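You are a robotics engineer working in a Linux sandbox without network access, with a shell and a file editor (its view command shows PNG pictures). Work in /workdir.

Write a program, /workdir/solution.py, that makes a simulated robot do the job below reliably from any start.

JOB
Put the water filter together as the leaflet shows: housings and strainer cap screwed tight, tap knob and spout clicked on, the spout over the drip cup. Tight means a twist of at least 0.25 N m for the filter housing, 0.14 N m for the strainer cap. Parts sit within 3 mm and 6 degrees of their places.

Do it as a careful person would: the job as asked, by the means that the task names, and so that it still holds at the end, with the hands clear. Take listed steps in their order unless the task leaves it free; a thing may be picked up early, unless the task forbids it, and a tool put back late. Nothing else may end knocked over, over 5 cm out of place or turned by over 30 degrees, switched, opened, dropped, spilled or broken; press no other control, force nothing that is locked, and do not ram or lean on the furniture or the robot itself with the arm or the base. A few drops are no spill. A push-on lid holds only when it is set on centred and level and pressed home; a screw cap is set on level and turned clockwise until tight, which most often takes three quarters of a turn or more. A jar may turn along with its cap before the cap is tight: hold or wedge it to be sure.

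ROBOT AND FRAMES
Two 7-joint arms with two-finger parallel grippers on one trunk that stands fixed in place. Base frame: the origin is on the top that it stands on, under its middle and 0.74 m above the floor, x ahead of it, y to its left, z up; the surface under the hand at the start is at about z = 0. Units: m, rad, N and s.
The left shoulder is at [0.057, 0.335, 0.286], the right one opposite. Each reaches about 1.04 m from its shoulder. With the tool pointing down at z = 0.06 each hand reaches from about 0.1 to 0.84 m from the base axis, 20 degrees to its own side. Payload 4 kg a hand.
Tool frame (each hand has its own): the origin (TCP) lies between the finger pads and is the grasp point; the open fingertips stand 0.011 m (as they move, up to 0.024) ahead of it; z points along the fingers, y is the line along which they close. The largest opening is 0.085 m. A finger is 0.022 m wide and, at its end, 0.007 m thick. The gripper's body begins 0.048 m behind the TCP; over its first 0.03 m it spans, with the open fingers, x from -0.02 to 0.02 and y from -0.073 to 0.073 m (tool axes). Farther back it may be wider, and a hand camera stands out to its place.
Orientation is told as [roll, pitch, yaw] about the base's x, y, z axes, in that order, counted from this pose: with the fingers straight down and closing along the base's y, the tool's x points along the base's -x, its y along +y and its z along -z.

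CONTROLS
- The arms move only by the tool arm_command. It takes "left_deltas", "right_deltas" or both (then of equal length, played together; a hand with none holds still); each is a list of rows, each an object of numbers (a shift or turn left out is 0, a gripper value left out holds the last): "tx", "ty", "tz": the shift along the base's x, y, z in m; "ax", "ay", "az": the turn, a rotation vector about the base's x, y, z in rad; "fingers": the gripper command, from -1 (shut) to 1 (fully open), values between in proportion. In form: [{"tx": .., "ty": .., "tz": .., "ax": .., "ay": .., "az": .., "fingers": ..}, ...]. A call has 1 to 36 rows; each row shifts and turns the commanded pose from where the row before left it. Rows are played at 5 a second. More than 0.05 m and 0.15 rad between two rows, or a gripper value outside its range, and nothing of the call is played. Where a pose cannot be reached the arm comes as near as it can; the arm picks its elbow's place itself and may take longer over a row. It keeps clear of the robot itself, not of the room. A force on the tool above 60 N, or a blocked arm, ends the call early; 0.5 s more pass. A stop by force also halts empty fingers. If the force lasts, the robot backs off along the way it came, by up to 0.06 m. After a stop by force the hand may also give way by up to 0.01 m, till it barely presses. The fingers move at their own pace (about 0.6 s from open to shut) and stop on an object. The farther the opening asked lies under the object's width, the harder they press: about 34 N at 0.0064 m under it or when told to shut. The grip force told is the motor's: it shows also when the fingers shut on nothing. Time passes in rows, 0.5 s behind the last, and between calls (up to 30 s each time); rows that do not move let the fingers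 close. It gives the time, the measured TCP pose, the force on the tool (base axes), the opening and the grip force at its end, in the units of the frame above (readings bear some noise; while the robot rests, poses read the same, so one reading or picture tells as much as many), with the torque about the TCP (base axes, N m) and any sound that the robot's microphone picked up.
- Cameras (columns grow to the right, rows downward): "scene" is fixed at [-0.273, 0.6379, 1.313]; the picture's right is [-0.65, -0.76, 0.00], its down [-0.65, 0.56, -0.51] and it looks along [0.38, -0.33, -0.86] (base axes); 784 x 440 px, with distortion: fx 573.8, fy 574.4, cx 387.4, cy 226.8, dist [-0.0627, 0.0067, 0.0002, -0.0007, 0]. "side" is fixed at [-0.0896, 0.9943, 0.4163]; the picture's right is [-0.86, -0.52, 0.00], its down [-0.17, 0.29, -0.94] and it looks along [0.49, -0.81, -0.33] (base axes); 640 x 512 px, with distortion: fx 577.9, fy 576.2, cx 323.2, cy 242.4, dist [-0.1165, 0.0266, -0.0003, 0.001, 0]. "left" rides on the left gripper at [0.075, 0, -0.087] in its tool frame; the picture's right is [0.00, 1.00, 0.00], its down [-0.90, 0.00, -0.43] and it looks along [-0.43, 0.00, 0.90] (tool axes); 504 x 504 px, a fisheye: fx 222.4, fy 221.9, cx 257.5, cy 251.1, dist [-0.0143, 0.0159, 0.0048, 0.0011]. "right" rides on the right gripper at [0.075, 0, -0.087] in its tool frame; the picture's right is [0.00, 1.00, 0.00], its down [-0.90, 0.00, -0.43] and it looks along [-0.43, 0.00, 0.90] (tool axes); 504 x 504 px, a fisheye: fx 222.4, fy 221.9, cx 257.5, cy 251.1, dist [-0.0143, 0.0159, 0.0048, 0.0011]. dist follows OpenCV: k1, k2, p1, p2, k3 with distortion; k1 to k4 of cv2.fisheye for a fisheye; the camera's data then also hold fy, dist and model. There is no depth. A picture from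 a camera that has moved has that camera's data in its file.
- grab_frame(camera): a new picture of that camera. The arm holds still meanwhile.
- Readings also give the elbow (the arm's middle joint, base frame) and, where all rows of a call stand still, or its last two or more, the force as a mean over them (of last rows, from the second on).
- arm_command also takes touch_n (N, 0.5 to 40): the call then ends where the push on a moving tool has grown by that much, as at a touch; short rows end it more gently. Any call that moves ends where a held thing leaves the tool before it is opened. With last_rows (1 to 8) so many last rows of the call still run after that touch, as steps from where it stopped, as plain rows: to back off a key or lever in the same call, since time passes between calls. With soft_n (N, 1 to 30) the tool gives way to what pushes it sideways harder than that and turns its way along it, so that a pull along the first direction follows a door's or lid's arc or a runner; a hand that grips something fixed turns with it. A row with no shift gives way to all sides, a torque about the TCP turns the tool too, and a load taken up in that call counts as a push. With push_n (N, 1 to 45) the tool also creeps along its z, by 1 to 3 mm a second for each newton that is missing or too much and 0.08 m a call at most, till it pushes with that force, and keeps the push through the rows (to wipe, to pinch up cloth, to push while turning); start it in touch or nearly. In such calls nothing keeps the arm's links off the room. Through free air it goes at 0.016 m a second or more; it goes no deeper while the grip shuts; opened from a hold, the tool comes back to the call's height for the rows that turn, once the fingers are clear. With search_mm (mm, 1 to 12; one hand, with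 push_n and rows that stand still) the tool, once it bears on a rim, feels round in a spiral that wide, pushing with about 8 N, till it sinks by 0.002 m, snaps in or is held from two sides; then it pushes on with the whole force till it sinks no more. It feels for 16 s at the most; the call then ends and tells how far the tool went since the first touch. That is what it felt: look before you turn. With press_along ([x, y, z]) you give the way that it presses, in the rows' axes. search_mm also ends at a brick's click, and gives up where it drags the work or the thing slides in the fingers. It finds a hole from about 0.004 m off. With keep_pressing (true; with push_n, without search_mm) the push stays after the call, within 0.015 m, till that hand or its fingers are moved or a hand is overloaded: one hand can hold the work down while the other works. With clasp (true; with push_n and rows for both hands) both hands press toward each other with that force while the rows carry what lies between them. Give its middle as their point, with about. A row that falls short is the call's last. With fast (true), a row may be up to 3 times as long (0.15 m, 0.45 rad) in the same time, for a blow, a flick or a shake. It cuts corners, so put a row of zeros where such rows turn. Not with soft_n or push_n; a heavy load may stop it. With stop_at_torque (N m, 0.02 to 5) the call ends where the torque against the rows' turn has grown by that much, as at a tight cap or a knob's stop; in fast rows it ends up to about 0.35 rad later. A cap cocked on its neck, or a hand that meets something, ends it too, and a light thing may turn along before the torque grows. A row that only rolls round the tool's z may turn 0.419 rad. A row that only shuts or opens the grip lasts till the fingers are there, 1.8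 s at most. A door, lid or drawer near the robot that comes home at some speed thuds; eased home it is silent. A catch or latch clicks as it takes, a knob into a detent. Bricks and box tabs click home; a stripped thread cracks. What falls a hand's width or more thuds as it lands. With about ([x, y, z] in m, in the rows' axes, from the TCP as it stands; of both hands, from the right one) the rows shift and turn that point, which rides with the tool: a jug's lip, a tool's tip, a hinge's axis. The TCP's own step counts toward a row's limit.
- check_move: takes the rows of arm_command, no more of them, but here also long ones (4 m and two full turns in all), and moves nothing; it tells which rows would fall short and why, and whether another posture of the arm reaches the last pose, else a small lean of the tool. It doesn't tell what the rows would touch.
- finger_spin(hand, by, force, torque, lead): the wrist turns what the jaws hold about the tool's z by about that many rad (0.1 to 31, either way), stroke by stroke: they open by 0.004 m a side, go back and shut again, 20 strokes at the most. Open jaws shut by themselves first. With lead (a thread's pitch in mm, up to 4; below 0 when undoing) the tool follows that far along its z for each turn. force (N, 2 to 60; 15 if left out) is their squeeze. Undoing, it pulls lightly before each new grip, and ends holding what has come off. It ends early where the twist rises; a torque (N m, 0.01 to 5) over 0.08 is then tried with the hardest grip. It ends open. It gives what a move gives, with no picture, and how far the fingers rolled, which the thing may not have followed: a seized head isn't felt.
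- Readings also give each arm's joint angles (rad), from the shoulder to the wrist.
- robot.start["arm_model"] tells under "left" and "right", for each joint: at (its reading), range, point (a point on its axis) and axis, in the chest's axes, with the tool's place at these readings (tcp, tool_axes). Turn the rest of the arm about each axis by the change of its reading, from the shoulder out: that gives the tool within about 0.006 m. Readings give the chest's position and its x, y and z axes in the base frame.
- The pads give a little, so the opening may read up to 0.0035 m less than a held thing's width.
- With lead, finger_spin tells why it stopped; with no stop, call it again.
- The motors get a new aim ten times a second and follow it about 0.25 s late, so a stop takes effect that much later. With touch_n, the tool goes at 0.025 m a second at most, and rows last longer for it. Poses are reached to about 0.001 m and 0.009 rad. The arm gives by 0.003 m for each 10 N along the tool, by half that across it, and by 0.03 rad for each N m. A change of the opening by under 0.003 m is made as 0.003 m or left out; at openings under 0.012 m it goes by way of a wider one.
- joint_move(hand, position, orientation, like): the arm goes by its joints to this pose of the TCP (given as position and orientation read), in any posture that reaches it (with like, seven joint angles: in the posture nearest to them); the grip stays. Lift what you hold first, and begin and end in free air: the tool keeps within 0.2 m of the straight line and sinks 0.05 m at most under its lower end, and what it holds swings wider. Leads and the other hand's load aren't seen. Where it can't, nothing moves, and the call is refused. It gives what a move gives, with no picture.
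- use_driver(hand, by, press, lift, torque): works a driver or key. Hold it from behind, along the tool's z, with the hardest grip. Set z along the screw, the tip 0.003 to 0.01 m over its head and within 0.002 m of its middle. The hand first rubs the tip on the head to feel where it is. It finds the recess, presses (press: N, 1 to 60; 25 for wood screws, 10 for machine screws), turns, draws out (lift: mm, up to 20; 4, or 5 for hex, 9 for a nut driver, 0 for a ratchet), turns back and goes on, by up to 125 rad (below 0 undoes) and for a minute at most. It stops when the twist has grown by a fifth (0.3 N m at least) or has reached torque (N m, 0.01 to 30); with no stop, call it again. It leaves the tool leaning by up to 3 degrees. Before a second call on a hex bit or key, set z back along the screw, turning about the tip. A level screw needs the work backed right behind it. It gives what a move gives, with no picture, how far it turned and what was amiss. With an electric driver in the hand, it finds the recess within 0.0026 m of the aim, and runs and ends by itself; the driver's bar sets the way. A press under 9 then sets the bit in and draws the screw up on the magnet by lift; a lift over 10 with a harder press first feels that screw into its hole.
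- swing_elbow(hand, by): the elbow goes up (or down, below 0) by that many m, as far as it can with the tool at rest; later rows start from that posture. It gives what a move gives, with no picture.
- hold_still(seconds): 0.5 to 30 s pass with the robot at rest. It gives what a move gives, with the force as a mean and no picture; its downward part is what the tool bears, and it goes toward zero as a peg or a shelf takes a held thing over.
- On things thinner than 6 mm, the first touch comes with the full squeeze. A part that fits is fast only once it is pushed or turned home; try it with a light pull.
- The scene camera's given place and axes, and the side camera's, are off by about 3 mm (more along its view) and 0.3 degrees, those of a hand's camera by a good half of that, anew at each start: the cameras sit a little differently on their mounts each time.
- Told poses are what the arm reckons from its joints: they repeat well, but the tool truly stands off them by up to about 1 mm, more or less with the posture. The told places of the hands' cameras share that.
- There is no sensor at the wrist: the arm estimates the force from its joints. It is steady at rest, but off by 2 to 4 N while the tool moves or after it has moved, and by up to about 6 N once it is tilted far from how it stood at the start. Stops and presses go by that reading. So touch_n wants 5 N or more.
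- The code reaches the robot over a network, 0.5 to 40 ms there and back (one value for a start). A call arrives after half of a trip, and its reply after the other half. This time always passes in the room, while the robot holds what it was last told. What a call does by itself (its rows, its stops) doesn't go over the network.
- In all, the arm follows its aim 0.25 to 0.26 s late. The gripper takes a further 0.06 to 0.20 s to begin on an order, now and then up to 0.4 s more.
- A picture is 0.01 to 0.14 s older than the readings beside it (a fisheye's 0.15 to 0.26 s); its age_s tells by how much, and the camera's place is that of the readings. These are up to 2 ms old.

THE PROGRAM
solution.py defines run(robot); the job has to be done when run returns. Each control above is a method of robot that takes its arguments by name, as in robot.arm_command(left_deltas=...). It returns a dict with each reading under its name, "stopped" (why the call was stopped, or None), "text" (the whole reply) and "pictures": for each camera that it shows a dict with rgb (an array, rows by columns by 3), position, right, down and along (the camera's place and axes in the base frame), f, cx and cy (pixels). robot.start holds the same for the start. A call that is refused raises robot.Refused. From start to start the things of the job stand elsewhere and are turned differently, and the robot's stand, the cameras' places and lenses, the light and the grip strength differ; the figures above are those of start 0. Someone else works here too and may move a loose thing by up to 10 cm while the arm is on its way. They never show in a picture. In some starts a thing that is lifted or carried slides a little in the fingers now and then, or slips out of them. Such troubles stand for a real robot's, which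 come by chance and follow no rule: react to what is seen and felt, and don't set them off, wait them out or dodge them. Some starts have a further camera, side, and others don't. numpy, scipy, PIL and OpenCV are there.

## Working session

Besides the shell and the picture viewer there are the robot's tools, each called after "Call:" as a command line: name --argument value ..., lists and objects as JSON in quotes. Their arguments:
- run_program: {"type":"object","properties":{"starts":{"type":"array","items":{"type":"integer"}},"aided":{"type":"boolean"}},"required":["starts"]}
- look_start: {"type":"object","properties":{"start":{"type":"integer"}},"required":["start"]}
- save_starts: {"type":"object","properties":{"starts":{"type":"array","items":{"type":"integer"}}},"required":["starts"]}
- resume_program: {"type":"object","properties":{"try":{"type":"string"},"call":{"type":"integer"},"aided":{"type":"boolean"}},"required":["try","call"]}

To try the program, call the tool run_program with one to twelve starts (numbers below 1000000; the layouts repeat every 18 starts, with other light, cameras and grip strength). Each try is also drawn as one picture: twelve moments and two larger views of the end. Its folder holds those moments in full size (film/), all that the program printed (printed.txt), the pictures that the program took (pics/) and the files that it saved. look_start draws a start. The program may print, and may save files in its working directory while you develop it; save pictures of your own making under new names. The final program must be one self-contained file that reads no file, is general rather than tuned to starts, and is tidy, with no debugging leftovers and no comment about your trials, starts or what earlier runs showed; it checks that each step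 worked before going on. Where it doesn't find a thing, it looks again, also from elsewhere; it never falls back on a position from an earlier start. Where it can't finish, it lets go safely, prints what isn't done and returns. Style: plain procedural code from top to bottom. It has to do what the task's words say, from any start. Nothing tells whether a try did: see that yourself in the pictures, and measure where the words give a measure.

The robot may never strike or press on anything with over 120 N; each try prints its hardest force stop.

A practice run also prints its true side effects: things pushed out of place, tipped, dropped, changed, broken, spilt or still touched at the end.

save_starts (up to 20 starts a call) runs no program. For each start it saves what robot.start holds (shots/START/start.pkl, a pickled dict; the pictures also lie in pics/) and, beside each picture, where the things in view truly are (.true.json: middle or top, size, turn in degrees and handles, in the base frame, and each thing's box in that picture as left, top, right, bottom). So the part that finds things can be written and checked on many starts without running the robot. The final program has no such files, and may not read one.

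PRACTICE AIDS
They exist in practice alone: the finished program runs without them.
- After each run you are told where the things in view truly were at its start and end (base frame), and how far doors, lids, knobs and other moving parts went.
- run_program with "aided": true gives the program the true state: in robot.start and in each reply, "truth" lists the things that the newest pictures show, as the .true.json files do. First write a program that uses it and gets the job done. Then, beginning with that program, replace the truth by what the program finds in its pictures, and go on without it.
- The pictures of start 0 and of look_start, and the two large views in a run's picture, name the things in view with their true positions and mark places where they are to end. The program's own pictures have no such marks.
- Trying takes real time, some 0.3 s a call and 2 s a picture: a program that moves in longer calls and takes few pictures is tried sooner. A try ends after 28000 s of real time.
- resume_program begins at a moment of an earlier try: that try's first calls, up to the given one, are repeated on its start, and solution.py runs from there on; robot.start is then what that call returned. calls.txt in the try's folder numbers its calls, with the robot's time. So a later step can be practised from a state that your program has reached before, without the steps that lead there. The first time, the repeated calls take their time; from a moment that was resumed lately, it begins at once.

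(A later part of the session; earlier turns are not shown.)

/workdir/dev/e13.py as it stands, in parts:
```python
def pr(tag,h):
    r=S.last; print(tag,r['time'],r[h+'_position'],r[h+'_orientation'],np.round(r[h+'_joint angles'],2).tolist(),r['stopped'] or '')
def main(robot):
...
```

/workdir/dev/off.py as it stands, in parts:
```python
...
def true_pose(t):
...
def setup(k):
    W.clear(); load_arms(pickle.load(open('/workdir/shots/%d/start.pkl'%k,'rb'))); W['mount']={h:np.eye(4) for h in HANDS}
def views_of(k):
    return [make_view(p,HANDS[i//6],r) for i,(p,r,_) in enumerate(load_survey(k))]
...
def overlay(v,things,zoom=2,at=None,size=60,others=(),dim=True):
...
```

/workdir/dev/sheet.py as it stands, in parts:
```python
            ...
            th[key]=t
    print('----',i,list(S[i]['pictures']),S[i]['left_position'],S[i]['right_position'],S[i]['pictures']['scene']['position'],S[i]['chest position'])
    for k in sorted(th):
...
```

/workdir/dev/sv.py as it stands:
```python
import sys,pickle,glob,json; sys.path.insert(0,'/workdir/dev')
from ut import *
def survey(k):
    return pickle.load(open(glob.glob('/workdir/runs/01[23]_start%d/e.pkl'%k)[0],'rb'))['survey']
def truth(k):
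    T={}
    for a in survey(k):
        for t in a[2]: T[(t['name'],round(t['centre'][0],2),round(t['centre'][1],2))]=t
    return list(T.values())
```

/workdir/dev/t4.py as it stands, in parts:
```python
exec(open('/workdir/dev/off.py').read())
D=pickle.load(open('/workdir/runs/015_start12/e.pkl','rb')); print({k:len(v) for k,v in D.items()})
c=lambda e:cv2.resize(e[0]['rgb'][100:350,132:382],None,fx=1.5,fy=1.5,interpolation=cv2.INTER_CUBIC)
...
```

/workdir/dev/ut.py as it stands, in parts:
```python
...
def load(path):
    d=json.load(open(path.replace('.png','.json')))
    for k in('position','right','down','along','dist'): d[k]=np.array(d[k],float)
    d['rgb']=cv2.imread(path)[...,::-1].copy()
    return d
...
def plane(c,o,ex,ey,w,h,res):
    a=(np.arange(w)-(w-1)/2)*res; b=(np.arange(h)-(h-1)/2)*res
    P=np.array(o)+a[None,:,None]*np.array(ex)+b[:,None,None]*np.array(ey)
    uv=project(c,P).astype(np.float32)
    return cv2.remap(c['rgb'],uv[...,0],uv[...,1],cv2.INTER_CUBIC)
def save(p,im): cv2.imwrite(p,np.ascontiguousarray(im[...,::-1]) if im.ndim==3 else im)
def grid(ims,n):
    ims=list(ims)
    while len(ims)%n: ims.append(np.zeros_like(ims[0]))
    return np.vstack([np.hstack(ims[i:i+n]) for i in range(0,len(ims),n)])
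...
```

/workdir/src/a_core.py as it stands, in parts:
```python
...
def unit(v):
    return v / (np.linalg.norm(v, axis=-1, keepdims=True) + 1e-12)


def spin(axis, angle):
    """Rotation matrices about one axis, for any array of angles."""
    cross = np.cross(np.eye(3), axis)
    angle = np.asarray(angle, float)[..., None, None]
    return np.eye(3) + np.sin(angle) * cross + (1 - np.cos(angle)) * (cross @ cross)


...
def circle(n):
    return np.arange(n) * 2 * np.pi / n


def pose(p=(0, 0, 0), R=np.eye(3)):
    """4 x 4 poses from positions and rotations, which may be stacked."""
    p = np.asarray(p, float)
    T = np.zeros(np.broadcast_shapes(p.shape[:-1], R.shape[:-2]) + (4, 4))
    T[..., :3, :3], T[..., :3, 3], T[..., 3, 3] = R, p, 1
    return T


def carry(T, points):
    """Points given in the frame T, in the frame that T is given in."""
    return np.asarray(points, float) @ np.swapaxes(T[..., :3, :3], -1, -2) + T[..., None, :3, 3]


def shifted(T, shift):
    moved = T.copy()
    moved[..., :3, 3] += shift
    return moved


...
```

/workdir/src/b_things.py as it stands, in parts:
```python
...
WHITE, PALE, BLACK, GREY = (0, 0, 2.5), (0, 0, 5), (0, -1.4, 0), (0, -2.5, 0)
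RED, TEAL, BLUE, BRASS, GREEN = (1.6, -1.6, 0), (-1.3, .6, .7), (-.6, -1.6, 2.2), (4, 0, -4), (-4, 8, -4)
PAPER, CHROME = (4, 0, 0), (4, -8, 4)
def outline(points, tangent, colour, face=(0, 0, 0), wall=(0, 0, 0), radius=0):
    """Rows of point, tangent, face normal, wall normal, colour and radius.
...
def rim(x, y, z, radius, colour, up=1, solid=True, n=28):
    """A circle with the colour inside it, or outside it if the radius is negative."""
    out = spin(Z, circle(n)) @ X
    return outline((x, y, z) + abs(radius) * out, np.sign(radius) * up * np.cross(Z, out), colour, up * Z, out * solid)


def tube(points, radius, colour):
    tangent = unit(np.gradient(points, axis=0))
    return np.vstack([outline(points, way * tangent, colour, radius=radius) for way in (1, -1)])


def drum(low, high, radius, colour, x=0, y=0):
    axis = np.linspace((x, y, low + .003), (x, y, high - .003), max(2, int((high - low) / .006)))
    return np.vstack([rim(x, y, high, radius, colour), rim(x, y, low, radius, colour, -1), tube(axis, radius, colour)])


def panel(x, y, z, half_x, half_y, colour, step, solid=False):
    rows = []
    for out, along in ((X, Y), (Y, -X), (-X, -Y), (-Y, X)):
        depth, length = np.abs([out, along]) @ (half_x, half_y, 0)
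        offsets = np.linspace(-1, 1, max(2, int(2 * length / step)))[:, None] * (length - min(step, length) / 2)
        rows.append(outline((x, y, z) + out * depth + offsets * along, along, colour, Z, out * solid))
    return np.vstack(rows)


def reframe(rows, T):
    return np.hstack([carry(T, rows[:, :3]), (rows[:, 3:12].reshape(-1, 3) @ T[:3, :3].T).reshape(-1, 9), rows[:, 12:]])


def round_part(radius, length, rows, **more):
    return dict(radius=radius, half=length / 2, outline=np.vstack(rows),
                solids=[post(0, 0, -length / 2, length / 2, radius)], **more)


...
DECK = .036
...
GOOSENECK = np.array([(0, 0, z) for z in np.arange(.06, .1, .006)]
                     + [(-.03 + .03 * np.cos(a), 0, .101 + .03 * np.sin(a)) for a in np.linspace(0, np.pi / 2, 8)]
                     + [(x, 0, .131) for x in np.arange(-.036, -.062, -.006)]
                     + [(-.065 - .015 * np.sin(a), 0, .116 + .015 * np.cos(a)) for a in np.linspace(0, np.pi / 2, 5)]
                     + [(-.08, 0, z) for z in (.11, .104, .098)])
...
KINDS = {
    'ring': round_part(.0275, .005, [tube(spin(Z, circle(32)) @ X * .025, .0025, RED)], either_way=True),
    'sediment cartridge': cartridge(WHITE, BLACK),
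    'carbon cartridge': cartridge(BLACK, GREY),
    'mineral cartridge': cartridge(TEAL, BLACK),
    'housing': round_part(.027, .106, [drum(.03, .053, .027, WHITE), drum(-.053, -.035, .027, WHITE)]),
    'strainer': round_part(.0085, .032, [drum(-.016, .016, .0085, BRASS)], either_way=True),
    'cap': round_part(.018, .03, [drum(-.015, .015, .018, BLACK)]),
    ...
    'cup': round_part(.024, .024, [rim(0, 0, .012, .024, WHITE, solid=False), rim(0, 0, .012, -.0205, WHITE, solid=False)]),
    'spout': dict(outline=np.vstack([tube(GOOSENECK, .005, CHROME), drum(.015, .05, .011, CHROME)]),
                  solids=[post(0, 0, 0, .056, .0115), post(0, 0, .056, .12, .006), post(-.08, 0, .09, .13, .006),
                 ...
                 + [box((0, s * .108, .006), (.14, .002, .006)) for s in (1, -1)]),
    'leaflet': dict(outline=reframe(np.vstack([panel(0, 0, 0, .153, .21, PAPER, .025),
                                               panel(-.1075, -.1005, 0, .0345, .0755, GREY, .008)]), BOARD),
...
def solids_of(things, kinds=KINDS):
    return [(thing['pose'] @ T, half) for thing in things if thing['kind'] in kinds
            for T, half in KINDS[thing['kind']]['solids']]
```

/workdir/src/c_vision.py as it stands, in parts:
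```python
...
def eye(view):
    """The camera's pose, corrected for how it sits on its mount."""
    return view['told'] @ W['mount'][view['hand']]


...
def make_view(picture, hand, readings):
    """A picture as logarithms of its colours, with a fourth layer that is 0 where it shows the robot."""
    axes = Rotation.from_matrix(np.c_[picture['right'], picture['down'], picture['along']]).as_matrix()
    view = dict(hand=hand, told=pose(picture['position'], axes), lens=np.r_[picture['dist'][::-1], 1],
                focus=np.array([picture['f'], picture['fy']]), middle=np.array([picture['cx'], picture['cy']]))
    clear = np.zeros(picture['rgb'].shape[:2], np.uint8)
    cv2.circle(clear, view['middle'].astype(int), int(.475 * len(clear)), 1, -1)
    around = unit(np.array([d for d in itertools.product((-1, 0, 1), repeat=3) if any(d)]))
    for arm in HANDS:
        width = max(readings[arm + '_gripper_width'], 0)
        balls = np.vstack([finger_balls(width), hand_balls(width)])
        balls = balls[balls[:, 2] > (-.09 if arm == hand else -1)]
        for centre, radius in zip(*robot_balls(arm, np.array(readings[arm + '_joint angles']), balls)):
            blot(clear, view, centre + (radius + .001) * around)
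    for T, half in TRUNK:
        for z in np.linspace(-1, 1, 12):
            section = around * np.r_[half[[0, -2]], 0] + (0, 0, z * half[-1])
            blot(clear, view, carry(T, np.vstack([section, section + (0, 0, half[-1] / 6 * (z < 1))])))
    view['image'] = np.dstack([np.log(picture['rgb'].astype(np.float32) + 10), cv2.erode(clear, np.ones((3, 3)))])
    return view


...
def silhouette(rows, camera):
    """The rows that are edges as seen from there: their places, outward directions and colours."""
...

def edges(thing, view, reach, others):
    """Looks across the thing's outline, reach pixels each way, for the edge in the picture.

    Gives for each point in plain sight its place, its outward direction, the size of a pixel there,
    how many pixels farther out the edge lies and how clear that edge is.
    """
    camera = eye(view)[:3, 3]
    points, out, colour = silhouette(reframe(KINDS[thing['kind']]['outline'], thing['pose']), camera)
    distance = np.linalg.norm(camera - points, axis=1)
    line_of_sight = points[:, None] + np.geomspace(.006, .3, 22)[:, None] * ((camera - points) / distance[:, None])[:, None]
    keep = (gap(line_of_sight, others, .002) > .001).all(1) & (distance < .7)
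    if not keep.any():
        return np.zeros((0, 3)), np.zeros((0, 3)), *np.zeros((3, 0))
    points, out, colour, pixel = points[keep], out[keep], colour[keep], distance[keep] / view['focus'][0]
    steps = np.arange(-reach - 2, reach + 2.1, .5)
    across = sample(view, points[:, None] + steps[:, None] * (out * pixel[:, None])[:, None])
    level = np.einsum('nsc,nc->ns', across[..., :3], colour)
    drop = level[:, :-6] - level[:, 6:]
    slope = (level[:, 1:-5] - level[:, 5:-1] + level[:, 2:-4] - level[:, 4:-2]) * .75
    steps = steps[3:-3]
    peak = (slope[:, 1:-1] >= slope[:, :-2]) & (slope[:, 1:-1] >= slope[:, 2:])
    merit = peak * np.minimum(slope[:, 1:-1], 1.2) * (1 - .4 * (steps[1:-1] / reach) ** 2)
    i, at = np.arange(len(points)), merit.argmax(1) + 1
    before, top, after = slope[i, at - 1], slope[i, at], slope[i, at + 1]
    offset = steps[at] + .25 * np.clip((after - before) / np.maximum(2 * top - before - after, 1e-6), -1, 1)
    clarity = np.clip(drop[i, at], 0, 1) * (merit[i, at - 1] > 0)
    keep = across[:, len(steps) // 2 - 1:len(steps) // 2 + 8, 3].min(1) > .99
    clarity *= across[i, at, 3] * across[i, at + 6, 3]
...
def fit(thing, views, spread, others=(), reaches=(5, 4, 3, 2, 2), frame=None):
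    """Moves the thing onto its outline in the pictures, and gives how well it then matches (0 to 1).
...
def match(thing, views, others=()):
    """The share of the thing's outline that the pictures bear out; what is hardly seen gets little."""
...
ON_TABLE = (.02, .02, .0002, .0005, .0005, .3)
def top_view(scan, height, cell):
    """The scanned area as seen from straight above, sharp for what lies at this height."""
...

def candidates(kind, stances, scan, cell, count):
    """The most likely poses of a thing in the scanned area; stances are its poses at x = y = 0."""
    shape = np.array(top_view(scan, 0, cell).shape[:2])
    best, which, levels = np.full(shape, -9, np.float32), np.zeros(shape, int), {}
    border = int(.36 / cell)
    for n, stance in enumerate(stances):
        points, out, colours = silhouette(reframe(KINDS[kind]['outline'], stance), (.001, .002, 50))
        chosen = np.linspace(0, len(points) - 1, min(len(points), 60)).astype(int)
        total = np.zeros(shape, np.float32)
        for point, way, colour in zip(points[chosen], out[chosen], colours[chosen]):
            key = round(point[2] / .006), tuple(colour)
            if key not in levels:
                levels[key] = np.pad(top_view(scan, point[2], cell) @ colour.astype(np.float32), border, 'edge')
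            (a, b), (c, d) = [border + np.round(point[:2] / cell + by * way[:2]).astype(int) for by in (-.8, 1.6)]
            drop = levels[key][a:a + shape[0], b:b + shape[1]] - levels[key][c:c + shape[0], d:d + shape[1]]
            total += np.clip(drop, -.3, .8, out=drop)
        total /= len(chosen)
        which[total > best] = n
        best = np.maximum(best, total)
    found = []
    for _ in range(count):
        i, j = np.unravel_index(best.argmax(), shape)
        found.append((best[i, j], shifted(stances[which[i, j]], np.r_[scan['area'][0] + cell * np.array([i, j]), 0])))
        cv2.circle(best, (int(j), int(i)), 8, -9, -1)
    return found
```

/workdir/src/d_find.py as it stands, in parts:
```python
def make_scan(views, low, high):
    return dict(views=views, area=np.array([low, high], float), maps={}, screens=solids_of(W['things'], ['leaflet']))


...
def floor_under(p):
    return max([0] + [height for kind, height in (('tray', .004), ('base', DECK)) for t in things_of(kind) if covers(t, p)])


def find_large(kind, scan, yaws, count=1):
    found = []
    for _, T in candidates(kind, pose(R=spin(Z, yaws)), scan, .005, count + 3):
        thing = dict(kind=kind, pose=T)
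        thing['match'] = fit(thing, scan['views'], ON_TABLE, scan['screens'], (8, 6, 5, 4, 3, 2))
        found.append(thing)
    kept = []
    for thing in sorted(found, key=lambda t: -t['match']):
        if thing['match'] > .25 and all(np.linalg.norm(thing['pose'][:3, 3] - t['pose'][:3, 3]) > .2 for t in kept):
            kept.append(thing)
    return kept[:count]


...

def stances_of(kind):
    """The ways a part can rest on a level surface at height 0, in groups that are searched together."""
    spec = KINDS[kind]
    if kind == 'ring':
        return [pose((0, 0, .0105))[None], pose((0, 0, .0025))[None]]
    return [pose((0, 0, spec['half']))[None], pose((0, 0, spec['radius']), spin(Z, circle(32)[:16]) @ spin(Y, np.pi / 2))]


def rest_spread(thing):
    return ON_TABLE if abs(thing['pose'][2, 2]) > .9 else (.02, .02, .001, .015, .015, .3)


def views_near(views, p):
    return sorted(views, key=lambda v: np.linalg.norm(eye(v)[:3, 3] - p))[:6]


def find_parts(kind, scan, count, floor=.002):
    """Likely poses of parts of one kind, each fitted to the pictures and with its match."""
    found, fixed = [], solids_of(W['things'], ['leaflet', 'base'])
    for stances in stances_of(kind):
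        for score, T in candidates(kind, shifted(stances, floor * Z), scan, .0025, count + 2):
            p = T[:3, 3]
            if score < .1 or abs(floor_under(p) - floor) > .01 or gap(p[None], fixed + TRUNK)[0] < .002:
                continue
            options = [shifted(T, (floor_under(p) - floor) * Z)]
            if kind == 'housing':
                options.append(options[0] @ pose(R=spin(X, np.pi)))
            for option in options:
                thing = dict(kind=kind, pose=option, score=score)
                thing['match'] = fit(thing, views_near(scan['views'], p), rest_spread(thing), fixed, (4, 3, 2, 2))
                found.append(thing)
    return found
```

View /workdir/dev/a.png

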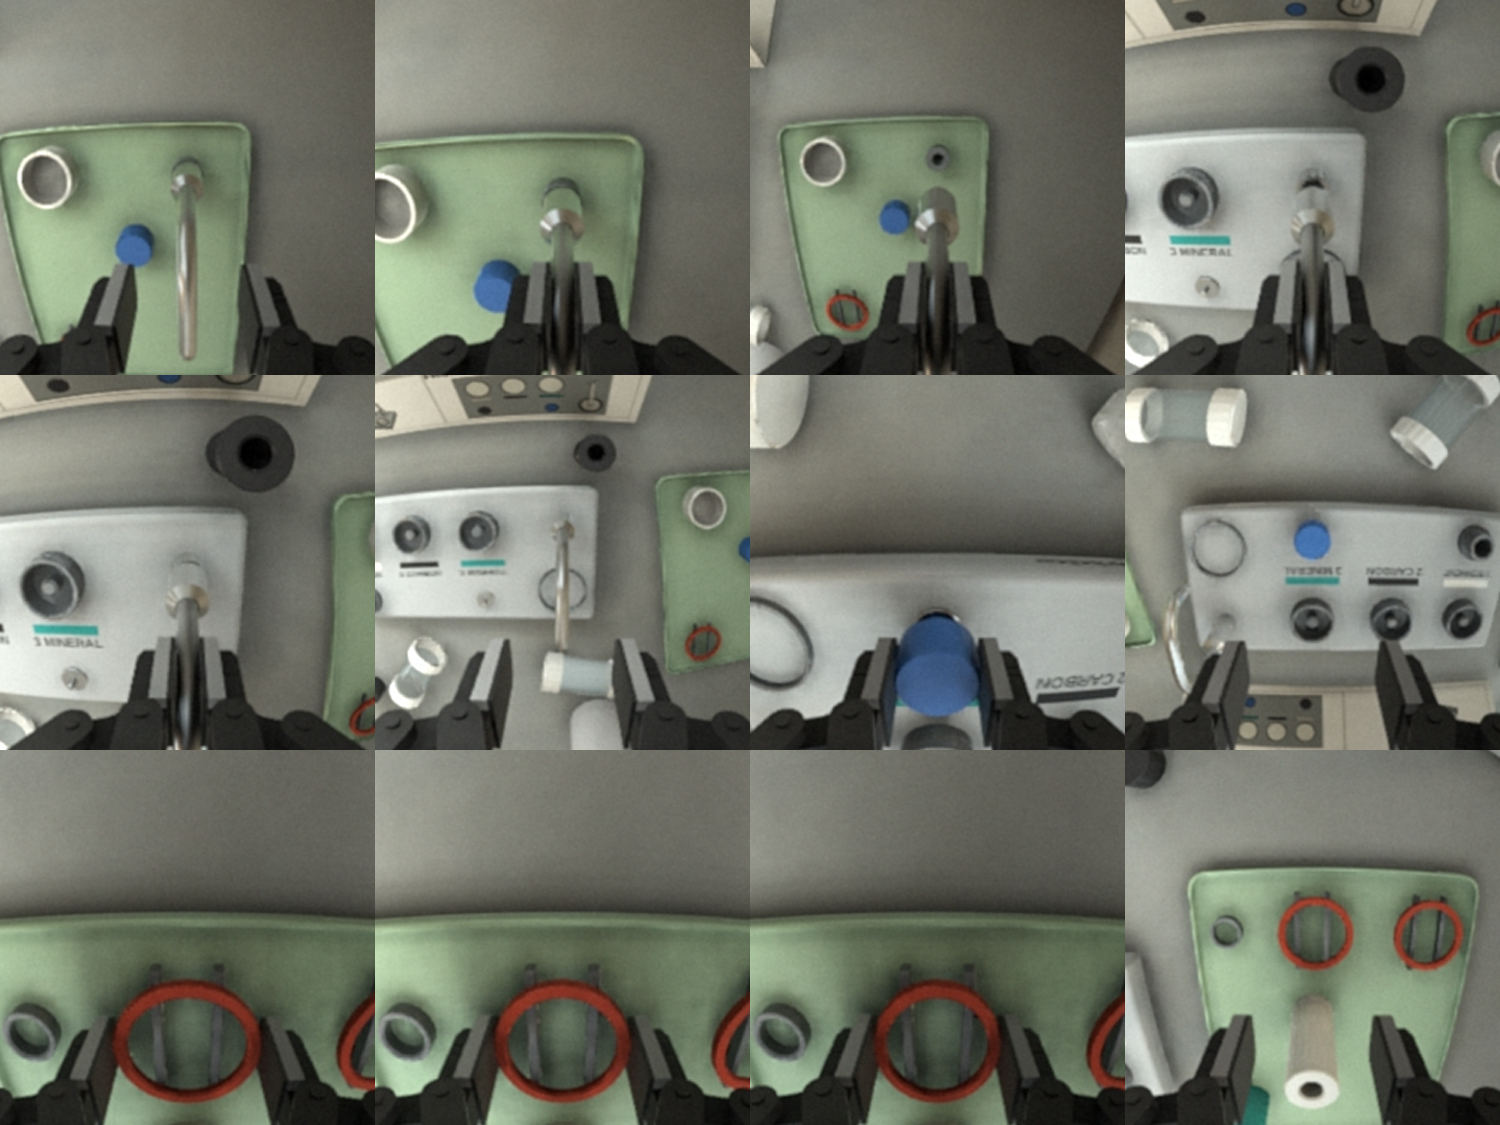

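```bash
cd /workdir; python3 - <<'EOF'
s=open('src/b_things.py').read()
s=s.replace('''def panel(''','''def hoop(z, radius, colour):
    """A band 3 mm wide around a drum, of which only the near half shows."""
    out = spin(Z, circle(16)) @ X
    return np.vstack([outline((z + up * .0015) * Z + radius * out, up * np.cross(Z, out), colour, wall=out) for up in (1, -1)])


def panel(''')
s=s.replace("round_part(.0085, .032, [drum(-.016, .016, .0085, BRASS)], either_way=True)",
"round_part(.0085, .032, [hoop(z, .0085, BRASS) for z in (-.013, 0, .013)]\n                           + [tube(np.outer((-.013, -.011, -.001, .001, .011, .013), Z), .0085, BRASS)], either_way=True)")
s=s.replace("drum(.015, .05, .011, CHROME)]),","drum(.015, .054, .011, CHROME)]), shiny=True,")
open('src/b_things.py','w').write(s)
s=open('src/c_vision.py').read()
old=s[s.index("    level = np.einsum('nsc,nc->ns'"):s.index("    steps = steps[3:-3]")]
s=s.replace(old,'''    drop = fall(thing['kind'], across[:, :-6] - across[:, 6:], colour[:, None])
    slope = fall(thing['kind'], across[:, 1:-5] - across[:, 5:-1] + across[:, 2:-4] - across[:, 4:-2], colour[:, None]) * .75
''')
s=s.replace('''def edges(''','''def fall(kind, change, colour):
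    """How much a change in the picture looks like leaving this colour; on chrome any change counts a little."""
    amount = (change[..., :3] * colour).sum(-1)
    return np.maximum(amount, np.abs(change[..., 1])) if 'shiny' in KINDS[kind] else amount


def edges(''')
open('src/c_vision.py','w').write(s)
EOF
cat > dev/t5.py <<'EOF'
exec(open('/workdir/dev/off.py').read())
np.set_printoptions(precision=2,suppress=True,linewidth=200)
setup(12); ims=[]
D=pickle.load(open('/workdir/runs/015_start12/e.pkl','rb'))
for i in (0,1,2,3,4):
    p,r,t=D['sp'][i]; v=make_view(p,'right',r)
    tool=pose(r['right_position'],Rotation.from_euler('xyz',r['right_orientation']).as_matrix()@DOWN)
    if i==0: T0=[true_pose(x) for x in t if x['name']=='spout'][0]['pose']
    if i==1: G=np.linalg.inv(tool)@T0
    T=T0 if i==0 else tool@G
    for d in (0,.05,-.05):
        th=dict(kind='spout',pose=tool@pose(R=spin(Y,d))@np.linalg.inv(tool)@T)
        m=fit(th,[v],(.001,.001,.001,.005,.1,.01),frame=tool,reaches=(8,6,4,3,2,2))
        print(i,d,round(m,2),(th['pose'][:3,3]-T[:3,3])@tool[:3,:3]*1000)
    ims.append(overlay(v,[th],3,T[:3,3]+.06*Z,55))
E=pickle.load(open(glob.glob('/workdir/runs/011_start12/*.pkl')[0],'rb'))
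for p,r,t in E['h']:
    x=[true_pose(x) for x in t if 'mesh' in x['name']]
    if not x: continue
    h=min(HANDS,key=lambda h:np.linalg.norm(np.subtract(r[h+'_position'],p['position']))); v=make_view(p,h,r); th=x[0]; T=th['pose'].copy()
    if np.linalg.norm(T[:3,3]-p['position'])>.2 or len(ims)>=10: continue
    m=fit(th,[v],ON_TABLE); print('str',round(m,2),(th['pose'][:3,3]-T[:3,3])*1000); ims.append(overlay(v,[th],5,T[:3,3],33))
save('/workdir/dev/a.png',grid(ims,5))
EOF
python3 dev/t5.py
```

```text
0 0 0.37 [ 2.9  -1.44 -0.07]
0 0.05 0.37 [ 2.96 -1.43 -0.08]
0 -0.05 0.37 [-12.07  -1.85  -0.23]
1 0 0.33 [ 2.87 -0.89 -0.06]
1 0.05 0.34 [ 3.02 -0.92 -0.09]
1 -0.05 0.29 [-3.84 -0.64  0.12]
2 0 0.26 [-4.34 -0.92  0.18]
2 0.05 0.26 [-4.15 -1.15  0.18]
2 -0.05 0.26 [-4.37 -1.    0.2 ]
3 0 0.17 [-1.96 -0.8   0.08]
3 0.05 0.16 [-1.94 -0.7   0.07]
3 -0.05 0.14 [-1.67 -2.24 -0.  ]
4 0 0.12 [-3.78 -0.13  0.07]
4 0.05 0.11 [ 0.77 -0.14 -0.04]
4 -0.05 0.12 [-3.95 -0.31  0.11]
str 0.53 [-1.01 -1.2   0.  ]
str 0.57 [-0.39 -2.08  0.01]
str 0.2 [ 0.84 -0.54  0.  ]
str 0.27 [ 0.37 -1.12  0.  ]
str 0.06 [-1.15  0.26  0.  ]
```

View /workdir/dev/a.png

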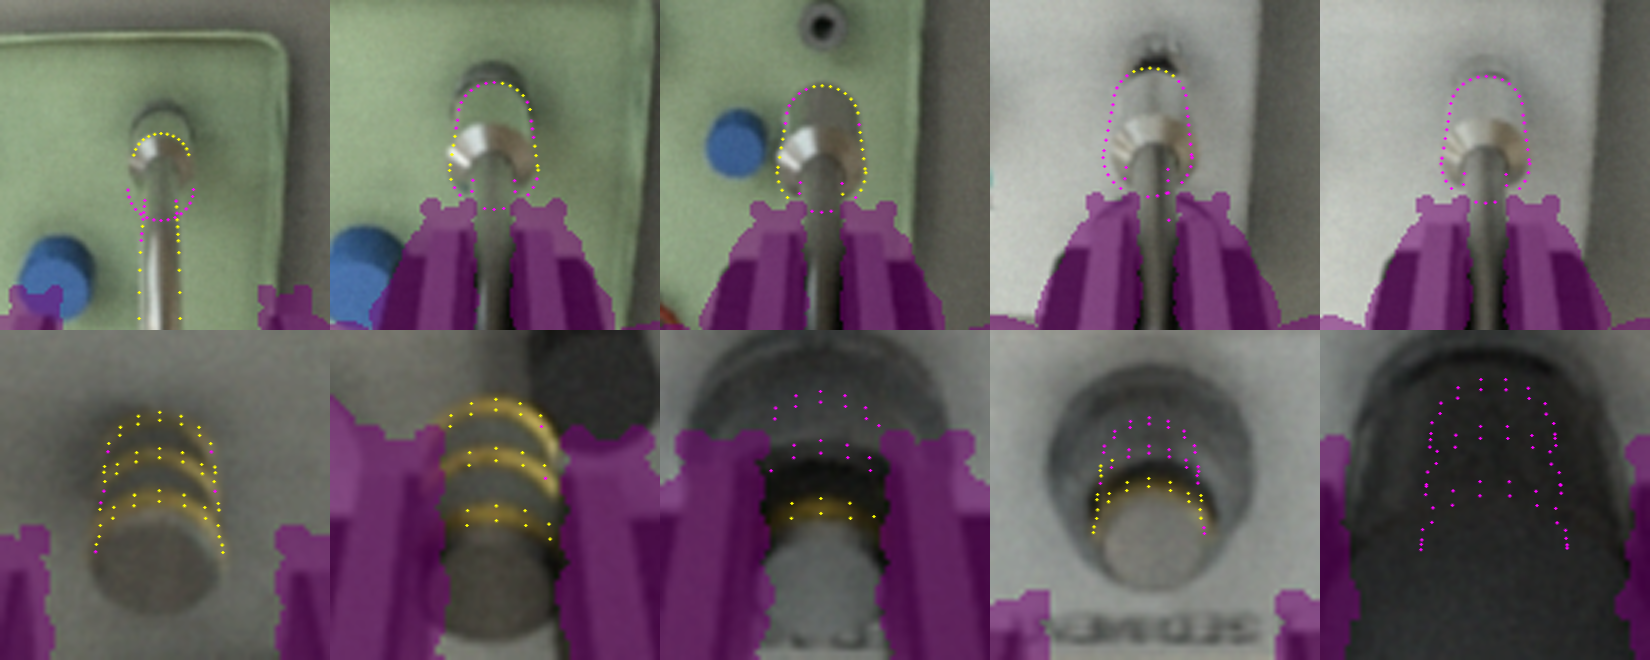

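```bash
cd /workdir; cat > dev/t6.py <<'EOF'
exec(open('/workdir/dev/off.py').read())
np.set_printoptions(precision=2,suppress=True,linewidth=200)
setup(12); W['things'],W['mount'],tb=pickle.load(open('/tmp/big12.pkl','rb'))
D=pickle.load(open('/workdir/runs/015_start12/e.pkl','rb')); VV=[]
for i in (0,1,2,3,4):
    p,r,t=D['sp'][i]; v=make_view(p,'right',r)
    tool=pose(r['right_position'],Rotation.from_euler('xyz',r['right_orientation']).as_matrix()@DOWN)
    if i==0: T0=[true_pose(x) for x in t if x['name']=='spout'][0]['pose']
    if i==1: G=np.linalg.inv(tool)@T0
    VV.append((v,T0 if i==0 else tool@G,tool))
for z in np.arange(.010,.062,.002):
    KINDS['spout']['outline']=rim(0,0,z,.011,CHROME,solid=False) if z>.03 else rim(0,0,z,.011,CHROME,-1)
    print('%.3f'%z,np.array([match(dict(kind='spout',pose=T),[v]) for v,T,_ in VV]))
# side views from the surveys
from ut import plane
ims=[]
for k in (0,2,5,7,12,15):
    T=[true_pose(t) for t in truth(k) if t['name']=='spout'][0]['pose']
    for c,_,_ in load_survey(k)[6:]:
        for kk in('position','right','down','along','dist'): c[kk]=np.array(c[kk],float)
        d=unit(T[:3,3]+.06*Z-c['position'])
        if abs(d@T[:3,1])>.45 and d@c['along']>.55: ims.append(plane(c,T[:3,3]+.07*T[:3,2]-.04*T[:3,0],T[:3,0],-T[:3,2],150,170,.001))
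save('/workdir/dev/a.png',cv2.resize(grid(ims[:12],6),None,fx=1.7,fy=1.7))
EOF
python3 dev/t6.py
```

```text
0.010 [0.18 0.24 0.04 0.25 0.04]
0.012 [0.16 0.21 0.04 0.24 0.04]
0.014 [0.14 0.17 0.05 0.18 0.04]
0.016 [0.12 0.14 0.09 0.17 0.05]
0.018 [0.13 0.13 0.13 0.22 0.06]
0.020 [0.15 0.16 0.13 0.26 0.05]
0.022 [0.16 0.2  0.19 0.23 0.06]
0.024 [0.17 0.23 0.24 0.16 0.07]
0.026 [0.16 0.23 0.29 0.07 0.08]
0.028 [0.16 0.19 0.27 0.04 0.07]
0.030 [0.15 0.14 0.23 0.02 0.05]
0.032 [0.15 0.14 0.21 0.05 0.05]
0.034 [0.16 0.14 0.18 0.05 0.04]
0.036 [0.17 0.14 0.18 0.05 0.04]
0.038 [0.17 0.11 0.18 0.05 0.04]
0.040 [0.19 0.12 0.17 0.05 0.04]
0.042 [0.21 0.11 0.19 0.06 0.04]
0.044 [0.23 0.12 0.21 0.05 0.04]
0.046 [0.27 0.14 0.22 0.05 0.04]
0.048 [0.31 0.19 0.21 0.05 0.03]
0.050 [0.36 0.25 0.26 0.06 0.04]
0.052 [0.35 0.31 0.31 0.08 0.07]
0.054 [0.38 0.43 0.35 0.09 0.09]
0.056 [0.38 0.45 0.35 0.09 0.09]
0.058 [0.35 0.34 0.28 0.07 0.08]
0.060 [0.33 0.22 0.22 0.06 0.06]
```

```bash
cd /workdir; python3 - <<'EOF'
s=open('src/b_things.py').read()
s=s.replace("np.vstack([tube(GOOSENECK, .005, CHROME), drum(.015, .054, .011, CHROME)]), shiny=True,",
"np.vstack([tube(GOOSENECK, .005, CHROME), drum(.02, .054, .011, CHROME)[28:],\n                                     rim(0, 0, .054, .011, CHROME, solid=False, n=48)]), shiny=True,")
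open('src/b_things.py','w').write(s)
s=open('src/c_vision.py').read()
s=s.replace("np.maximum(amount, np.abs(change[..., 1]))","np.maximum(amount, 2 * np.abs(change[..., 2]))")
open('src/c_vision.py','w').write(s)
EOF
sed -i 's/^setup(12); ims=\[\]/setup(12); ims=[]; W["things"],W["mount"],tb=pickle.load(open("\/tmp\/big12.pkl","rb"))/' dev/t5.py; python3 dev/t5.py | grep -v str
```

```text
0 0 0.47 [-0.67  0.    0.09]
0 0.05 0.46 [ 0.39  0.27 -0.01]
0 -0.05 0.35 [-11.21   0.02  -0.23]
1 0 0.48 [-1.86  0.08  0.23]
1 0.05 0.47 [-0.91  0.13  0.09]
1 -0.05 0.48 [-1.92  0.08  0.25]
2 0 0.45 [-2.14  0.29  0.25]
2 0.05 0.45 [-2.09  0.35  0.21]
2 -0.05 0.46 [-2.21  0.27  0.27]
3 0 0.24 [-0.25 -0.24 -0.15]
3 0.05 0.2 [ 3.43 -0.68 -0.29]
3 -0.05 0.28 [-0.48  0.3  -0.1 ]
4 0 0.3 [-2.24  0.81  0.3 ]
4 0.05 0.29 [-2.07  0.78  0.24]
4 -0.05 0.29 [-2.3   0.75  0.28]
```

```bash
cd /workdir; python3 - <<'EOF'
s=open('src/b_things.py').read()
s=s.replace("rim(0, 0, .054, .011, CHROME, solid=False, n=48)","rim(0, 0, .055, .011, CHROME, solid=False, n=48)").replace("drum(.02, .054, .011","drum(.02, .055, .011")
s=s.replace("[drum(.03, .053, .027, WHITE), drum(-.053, -.035, .027, WHITE)]),","[drum(.03, .053, .027, WHITE), drum(-.053, -.035, .027, WHITE),\n                                       rim(0, 0, -.053, -.0225, WHITE, -1, False)]),")
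s=s.replace("    'leaflet': dict(","    'rails': dict(solids=[box((0, side * .009, .0085), (.031, .002, .0045)) for side in (1, -1)]),\n    'leaflet': dict(")
open('src/b_things.py','w').write(s)
s=open('src/c_vision.py').read()
s=s[:s.index("def candidates(")]+'''def candidates(kind, stances, scan, cell, count, taken=()):
    """The most likely poses of a thing in the scanned area; stances are its poses at x = y = 0."""
    shape = np.array(top_view(scan, 0, cell).shape[:2])
    best, which, levels = np.full(shape, -9, np.float32), np.zeros(shape, int), {}
    border = int(.36 / cell)
    for n, stance in enumerate(stances):
        points, out, colours = silhouette(reframe(KINDS[kind]['outline'], stance), stance[:3, 3] + (.5, .3, 1.5) * (kind == 'strainer') + (.001, .002, 9) * Z ** 0)
    return found
'''
open('/tmp/unused.py','w').write(s)
EOF
python3 - <<'EOF'
import re
s=open('/workdir/src/c_vision.py').read()
s=s[:s.index("def candidates(")]+'''def candidates(kind, stances, scan, cell, count, taken=()):
    """The most likely poses of a thing in the scanned area; stances are its poses at x = y = 0."""
    shape = np.array(top_view(scan, 0, cell).shape[:2])
    best, which, levels = np.full(shape, -9, np.float32), np.zeros(shape, int), {}
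    border = int(.36 / cell)
    for n, stance in enumerate(stances):
        points, out, colours = silhouette(reframe(KINDS[kind]['plan'], stance), (.001, .002, 50))
        chosen = np.linspace(0, len(points) - 1, min(len(points), 60)).astype(int)
        total = np.zeros(shape, np.float32)
        for point, way, colour in zip(points[chosen], out[chosen], colours[chosen]):
            key = round(point[2] / .006), tuple(colour)
            if key not in levels:
                levels[key] = np.pad(top_view(scan, point[2], cell) @ colour.astype(np.float32), border, 'edge')
            (a, b), (c, d) = [border + np.round(point[:2] / cell + by * way[:2]).astype(int) for by in (-.8, 1.6)]
            drop = levels[key][a:a + shape[0], b:b + shape[1]] - levels[key][c:c + shape[0], d:d + shape[1]]
            total += np.clip(drop, -.3, .8, out=drop)
        total /= len(chosen) + 1
        which[total > best] = n
        best = np.maximum(best, total)
    places = np.dstack([*(scan['area'][0][:, None, None] + cell * np.indices(shape)), np.zeros(shape)])
    best[gap(places + stances[0][:3, 3], taken, .006) < .005] = -9
    found = []
    for _ in range(count):
        i, j = np.unravel_index(best.argmax(), shape)
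        if best[i, j] > .08:
            found.append(shifted(stances[which[i, j]], places[i, j]))
        cv2.circle(best, (int(j), int(i)), 8, -9, -1)
    return found
'''
s=s.replace("KINDS[kind]['plan']","KINDS[kind].get('blurred', KINDS[kind]['outline'])")
open('/workdir/src/c_vision.py','w').write(s)
s=open('/workdir/src/b_things.py').read()
s=s.replace("Z), .0085, BRASS)], either_way=True)","Z), .0085, BRASS)],\n                           either_way=True, blurred=drum(-.016, .008, .0085, BRASS))")
open('/workdir/src/b_things.py','w').write(s)
s=open('/workdir/src/d_find.py').read()
s=s.replace("for _, T in candidates(kind, pose(R","for T in candidates(kind, pose(R")
s=s[:s.index("def stances_of(")]+'''def stances_of(kind):
    """The ways a part can rest on a level surface at height 0, in groups that are searched together."""
    spec, yaws = KINDS[kind], spin(Z, circle(64))
    if kind == 'ring':
        return [pose((0, 0, .0105))[None], pose((0, 0, .0025))[None]]
    if kind == 'spout':
        return [pose(R=yaws @ spin(Y, -.035)), pose((0, 0, .011), np.vstack([yaws @ spin(X, way * 1.62) for way in (1, -1)]))]
    return [pose((0, 0, spec['half']))[None], pose((0, 0, spec['radius']), yaws[:32:2] @ spin(Y, np.pi / 2))]


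def rest_spread(thing):
    return ON_TABLE if abs(thing['pose'][2, 2]) > .9 else (.02, .02, .001, .015, .015, .3)


def views_near(views, p):
    return sorted(views, key=lambda view: np.linalg.norm(eye(view)[:3, 3] - p))[:6]


def core(thing):
    """Points well inside the thing."""
    return np.vstack([carry(T, np.outer(np.linspace(-.8, .8, 5) * half[-1], Z)) for T, half in solids_of([thing])])


def find_parts(kind, scan, count):
    """Up to so many parts of one kind that the scan shows and that are not yet among the known things."""
    spec, found = KINDS[kind], []
    known = [thing for thing in W['things'] if thing['kind'] not in ('tray', 'rails')]
    solids = solids_of(known) + TRUNK
    for floor, stances in itertools.product((.002, DECK), stances_of(kind)):
        for T in candidates(kind, shifted(stances, floor * Z), scan, .0025, count + 2, solids):
            lift = floor_under(T[:3, 3]) - floor
            for flip in (0, np.pi)[:1 + (kind == 'housing')] if abs(lift) < .01 else ():
                thing = dict(kind=kind, pose=shifted(T, lift * Z) @ pose(R=spin(X, flip)))
                thing['match'] = fit(thing, views_near(scan['views'], T[:3, 3]), rest_spread(thing), solids, (4, 3, 2, 2))
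                found.append(thing)
    kept = []
    for thing in sorted(found, key=lambda t: -t['match']):
        if thing['match'] > spec.get('least', .3) and gap(core(thing), solids + solids_of(kept)).min() > .003:
            kept.append(thing)
    return kept[:count]
'''
open('/workdir/src/d_find.py','w').write(s)
EOF
cat > dev/t2.py <<'EOF'
exec(open('/workdir/dev/off.py').read())
np.set_printoptions(precision=1,suppress=True,linewidth=200)
ks=[int(a) for a in sys.argv[1:]] or range(18)
N={'carbon cartridge':1,'mineral cartridge':1,'knob':1,'ring':3,'spout':1,'cap':1,'cup':1,'sediment cartridge':1,'housing':3,'strainer':1}
for k in ks:
    setup(k); W['things'],W['mount'],tb=pickle.load(open('/tmp/big%d.pkl'%k,'rb')); V=views_of(k); T=[true_pose(t) for t in truth(k)]; t0=time.time()
    scan=make_scan(V,*tb); s='#%d'%k
    for kind,n in N.items():
        KINDS[kind]['least']=.1
        F=find_parts(kind,scan,n+1); W['things']+=F[:n]
        s+=' '+kind[:3]
        for t in F[:n]:
            x=min([x for x in T if x['kind']==kind],key=lambda x:np.linalg.norm(x['pose'][:3,3]-t['pose'][:3,3])); d=np.linalg.norm(x['pose'][:3,3]-t['pose'][:3,3])*1000
            a=np.degrees(np.arccos(np.clip(x['pose'][:3,2]@t['pose'][:3,2],-1,1)))
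            s+=' %.0f'%(100*t['match'])+('' if d<3.5 and a<5 else '[%.0fmm %.0f]'%(d,a))
        s+='/%.0f'%(100*F[n]['match']) if len(F)>n else ''
    print(s,'%.1fs'%(time.time()-t0))
EOF
python3 dev/t2.py
```

```text
#0 car 84/31 min 56 kno 65/31 rin 79 60 59[9mm 0]/57 spo 51/25 cap 74/44 cup 78/11 sed 44/35 hou 64 62 45/15 str 25[140mm 90]/22 9.0s
#1 car 87/15 min 78/21 kno 80/35 rin 81 71 69/59 spo 49/22 cap 85/49 cup 82/17 sed 63/25 hou 65 61 45/20 str 49[1mm 91]/19 9.4s
#2 car 89/23 min 64/17 kno 81/30 rin 82 76 73/58 spo 51/18 cap 79/32 cup 71/15 sed 61/38 hou 69 65 15[257mm 90]/13 str 31/20 9.1s
#3 car 83/23 min 71/18 kno 78/31 rin 81 75 72/67 spo 43/27 cap 75/36 cup 64/24 sed 63/40 hou 71 65 65/21 str 17[581mm 0] 8.7s
#4 car 88 min 77/15 kno 82/35 rin 78 76 75/60 spo cap 78/38 cup 73[4mm 0]/15 sed 66/39 hou 63[1mm 36] 60[1mm 91] 60[3mm 90]/22 str 22[526mm 0]/21 8.8s
#5 car 82/24 min 76/20 kno 79/33 rin 81 79 70/60 spo 50 cap 79/36 cup 69/15 sed 70/45 hou 73[3mm 90] 70 60[1mm 90]/20 str 24[348mm 0]/20 9.0s
#6 car 84/49 min 72/18 kno 77/32 rin 81 76 75/62 spo 50/26 cap 78/38 cup 74/13 sed 68/39 hou 75 69 65/16 str 9.1s
#7 car 77/22 min 66/17 kno 72/29 rin 70 66 66/53 spo 46/28 cap 74/40 cup 68/23 sed 64/31 hou 65 60 59[2mm 90]/16 str 30/21 9.4s
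#8 car 87/35 min 72/17 kno 74/36 rin 79 78 75/56 spo 50/30 cap 83/37 cup 73/18 sed 59/34 hou 67 60 59[2mm 90]/39 str 34/23 9.2s
#9 car 89/32 min 61/17 kno 83/28 rin 83 72 67/60 spo 50/25 cap 83/42 cup 71/21 sed 57/30 hou 74[2mm 179] 67 58/20 str 22[598mm 0] 9.4s
#10 car 77/25 min 73/17 kno 78/30 rin 79 75 66/59 spo 53/27 cap 80/29 cup 69/14 sed 65/31 hou 69[2mm 90] 68 21[514mm 90]/17 str 21[881mm 90]/10 9.2s
#11 car 88/26 min 70/20 kno 80/32 rin 78 77 74/58 spo 51/28 cap 79/35 cup 70/17 sed 68/42 hou 67 67[2mm 90] 50/18 str 31/21 9.3s
#12 car 77/45 min 70/19 kno 79/32 rin 78 74 71/55 spo 45/28 cap 75/46 cup 73/16 sed 64/51 hou 68 67 52[4mm 1]/17 str 39/21 9.1s
#13 car 89/40 min 69/29 kno 82/29 rin 81 78 72/64 spo 28[854mm 92] cap 80/48 cup 77/21 sed 72/28 hou 82 67 62/57 str 22[693mm 0] 9.6s
#14 car 83/32 min 75/21 kno 70[4mm 0]/31 rin 82 78 70/67 spo 16[961mm 1] cap 78/34 cup 66/17 sed 76/39 hou 75[3mm 90] 63 52/21 str 34/12 10.1s
#15 car 73/25 min 75/17 kno 73/32 rin 82 78 64[9mm 0]/63 spo 44/25 cap 75/28 cup 61/42 sed 69/42 hou 64[2mm 90] 60 56/40 str 27[616mm 90]/27 10.3s
#16 car 90 min 63/19 kno 82/29 rin 80 75 66/61 spo 51/22 cap 68/30 cup 69/13 sed 65/37 hou 75 63 20[346mm 90]/18 str 34/11 10.1s
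#17 car 81/26 min 76/19 kno 76/31 rin 81 78 65/64 spo cap 82/31 cup 63/15 sed 60/38 hou 78 61 19[331mm 176]/17 str 36/13 9.5s
```

```bash
cd /workdir; cat > dev/t7.py <<'EOF'
exec(open('/workdir/dev/off.py').read())
ims=[]
for k in (0,3,6,9,13,17):
    setup(k); W['things'],W['mount'],tb=pickle.load(open('/tmp/big%d.pkl'%k,'rb')); V=views_of(k); T=[true_pose(t) for t in truth(k)]
    scan=make_scan(V,*tb); f=top_view(scan,.012,.0025)
    g=np.clip(128+400*np.minimum(f[...,0]-f[...,2],1.5*(f[...,1]-f[...,2])),0,255).astype(np.uint8); g=np.dstack([g]*3).copy()
    p=[t for t in T if t['kind']=='strainer'][0]['pose'][:2,3]; i,j=((p-tb[0])/.0025).astype(int); cv2.circle(g,(int(j),int(i)),16,(255,0,0),1)
    ims.append(g[:320,:516][::-1,::-1])
save('/workdir/dev/a.png',grid(ims,3))
EOF
python3 dev/t7.py
```

```text
(no output)
```

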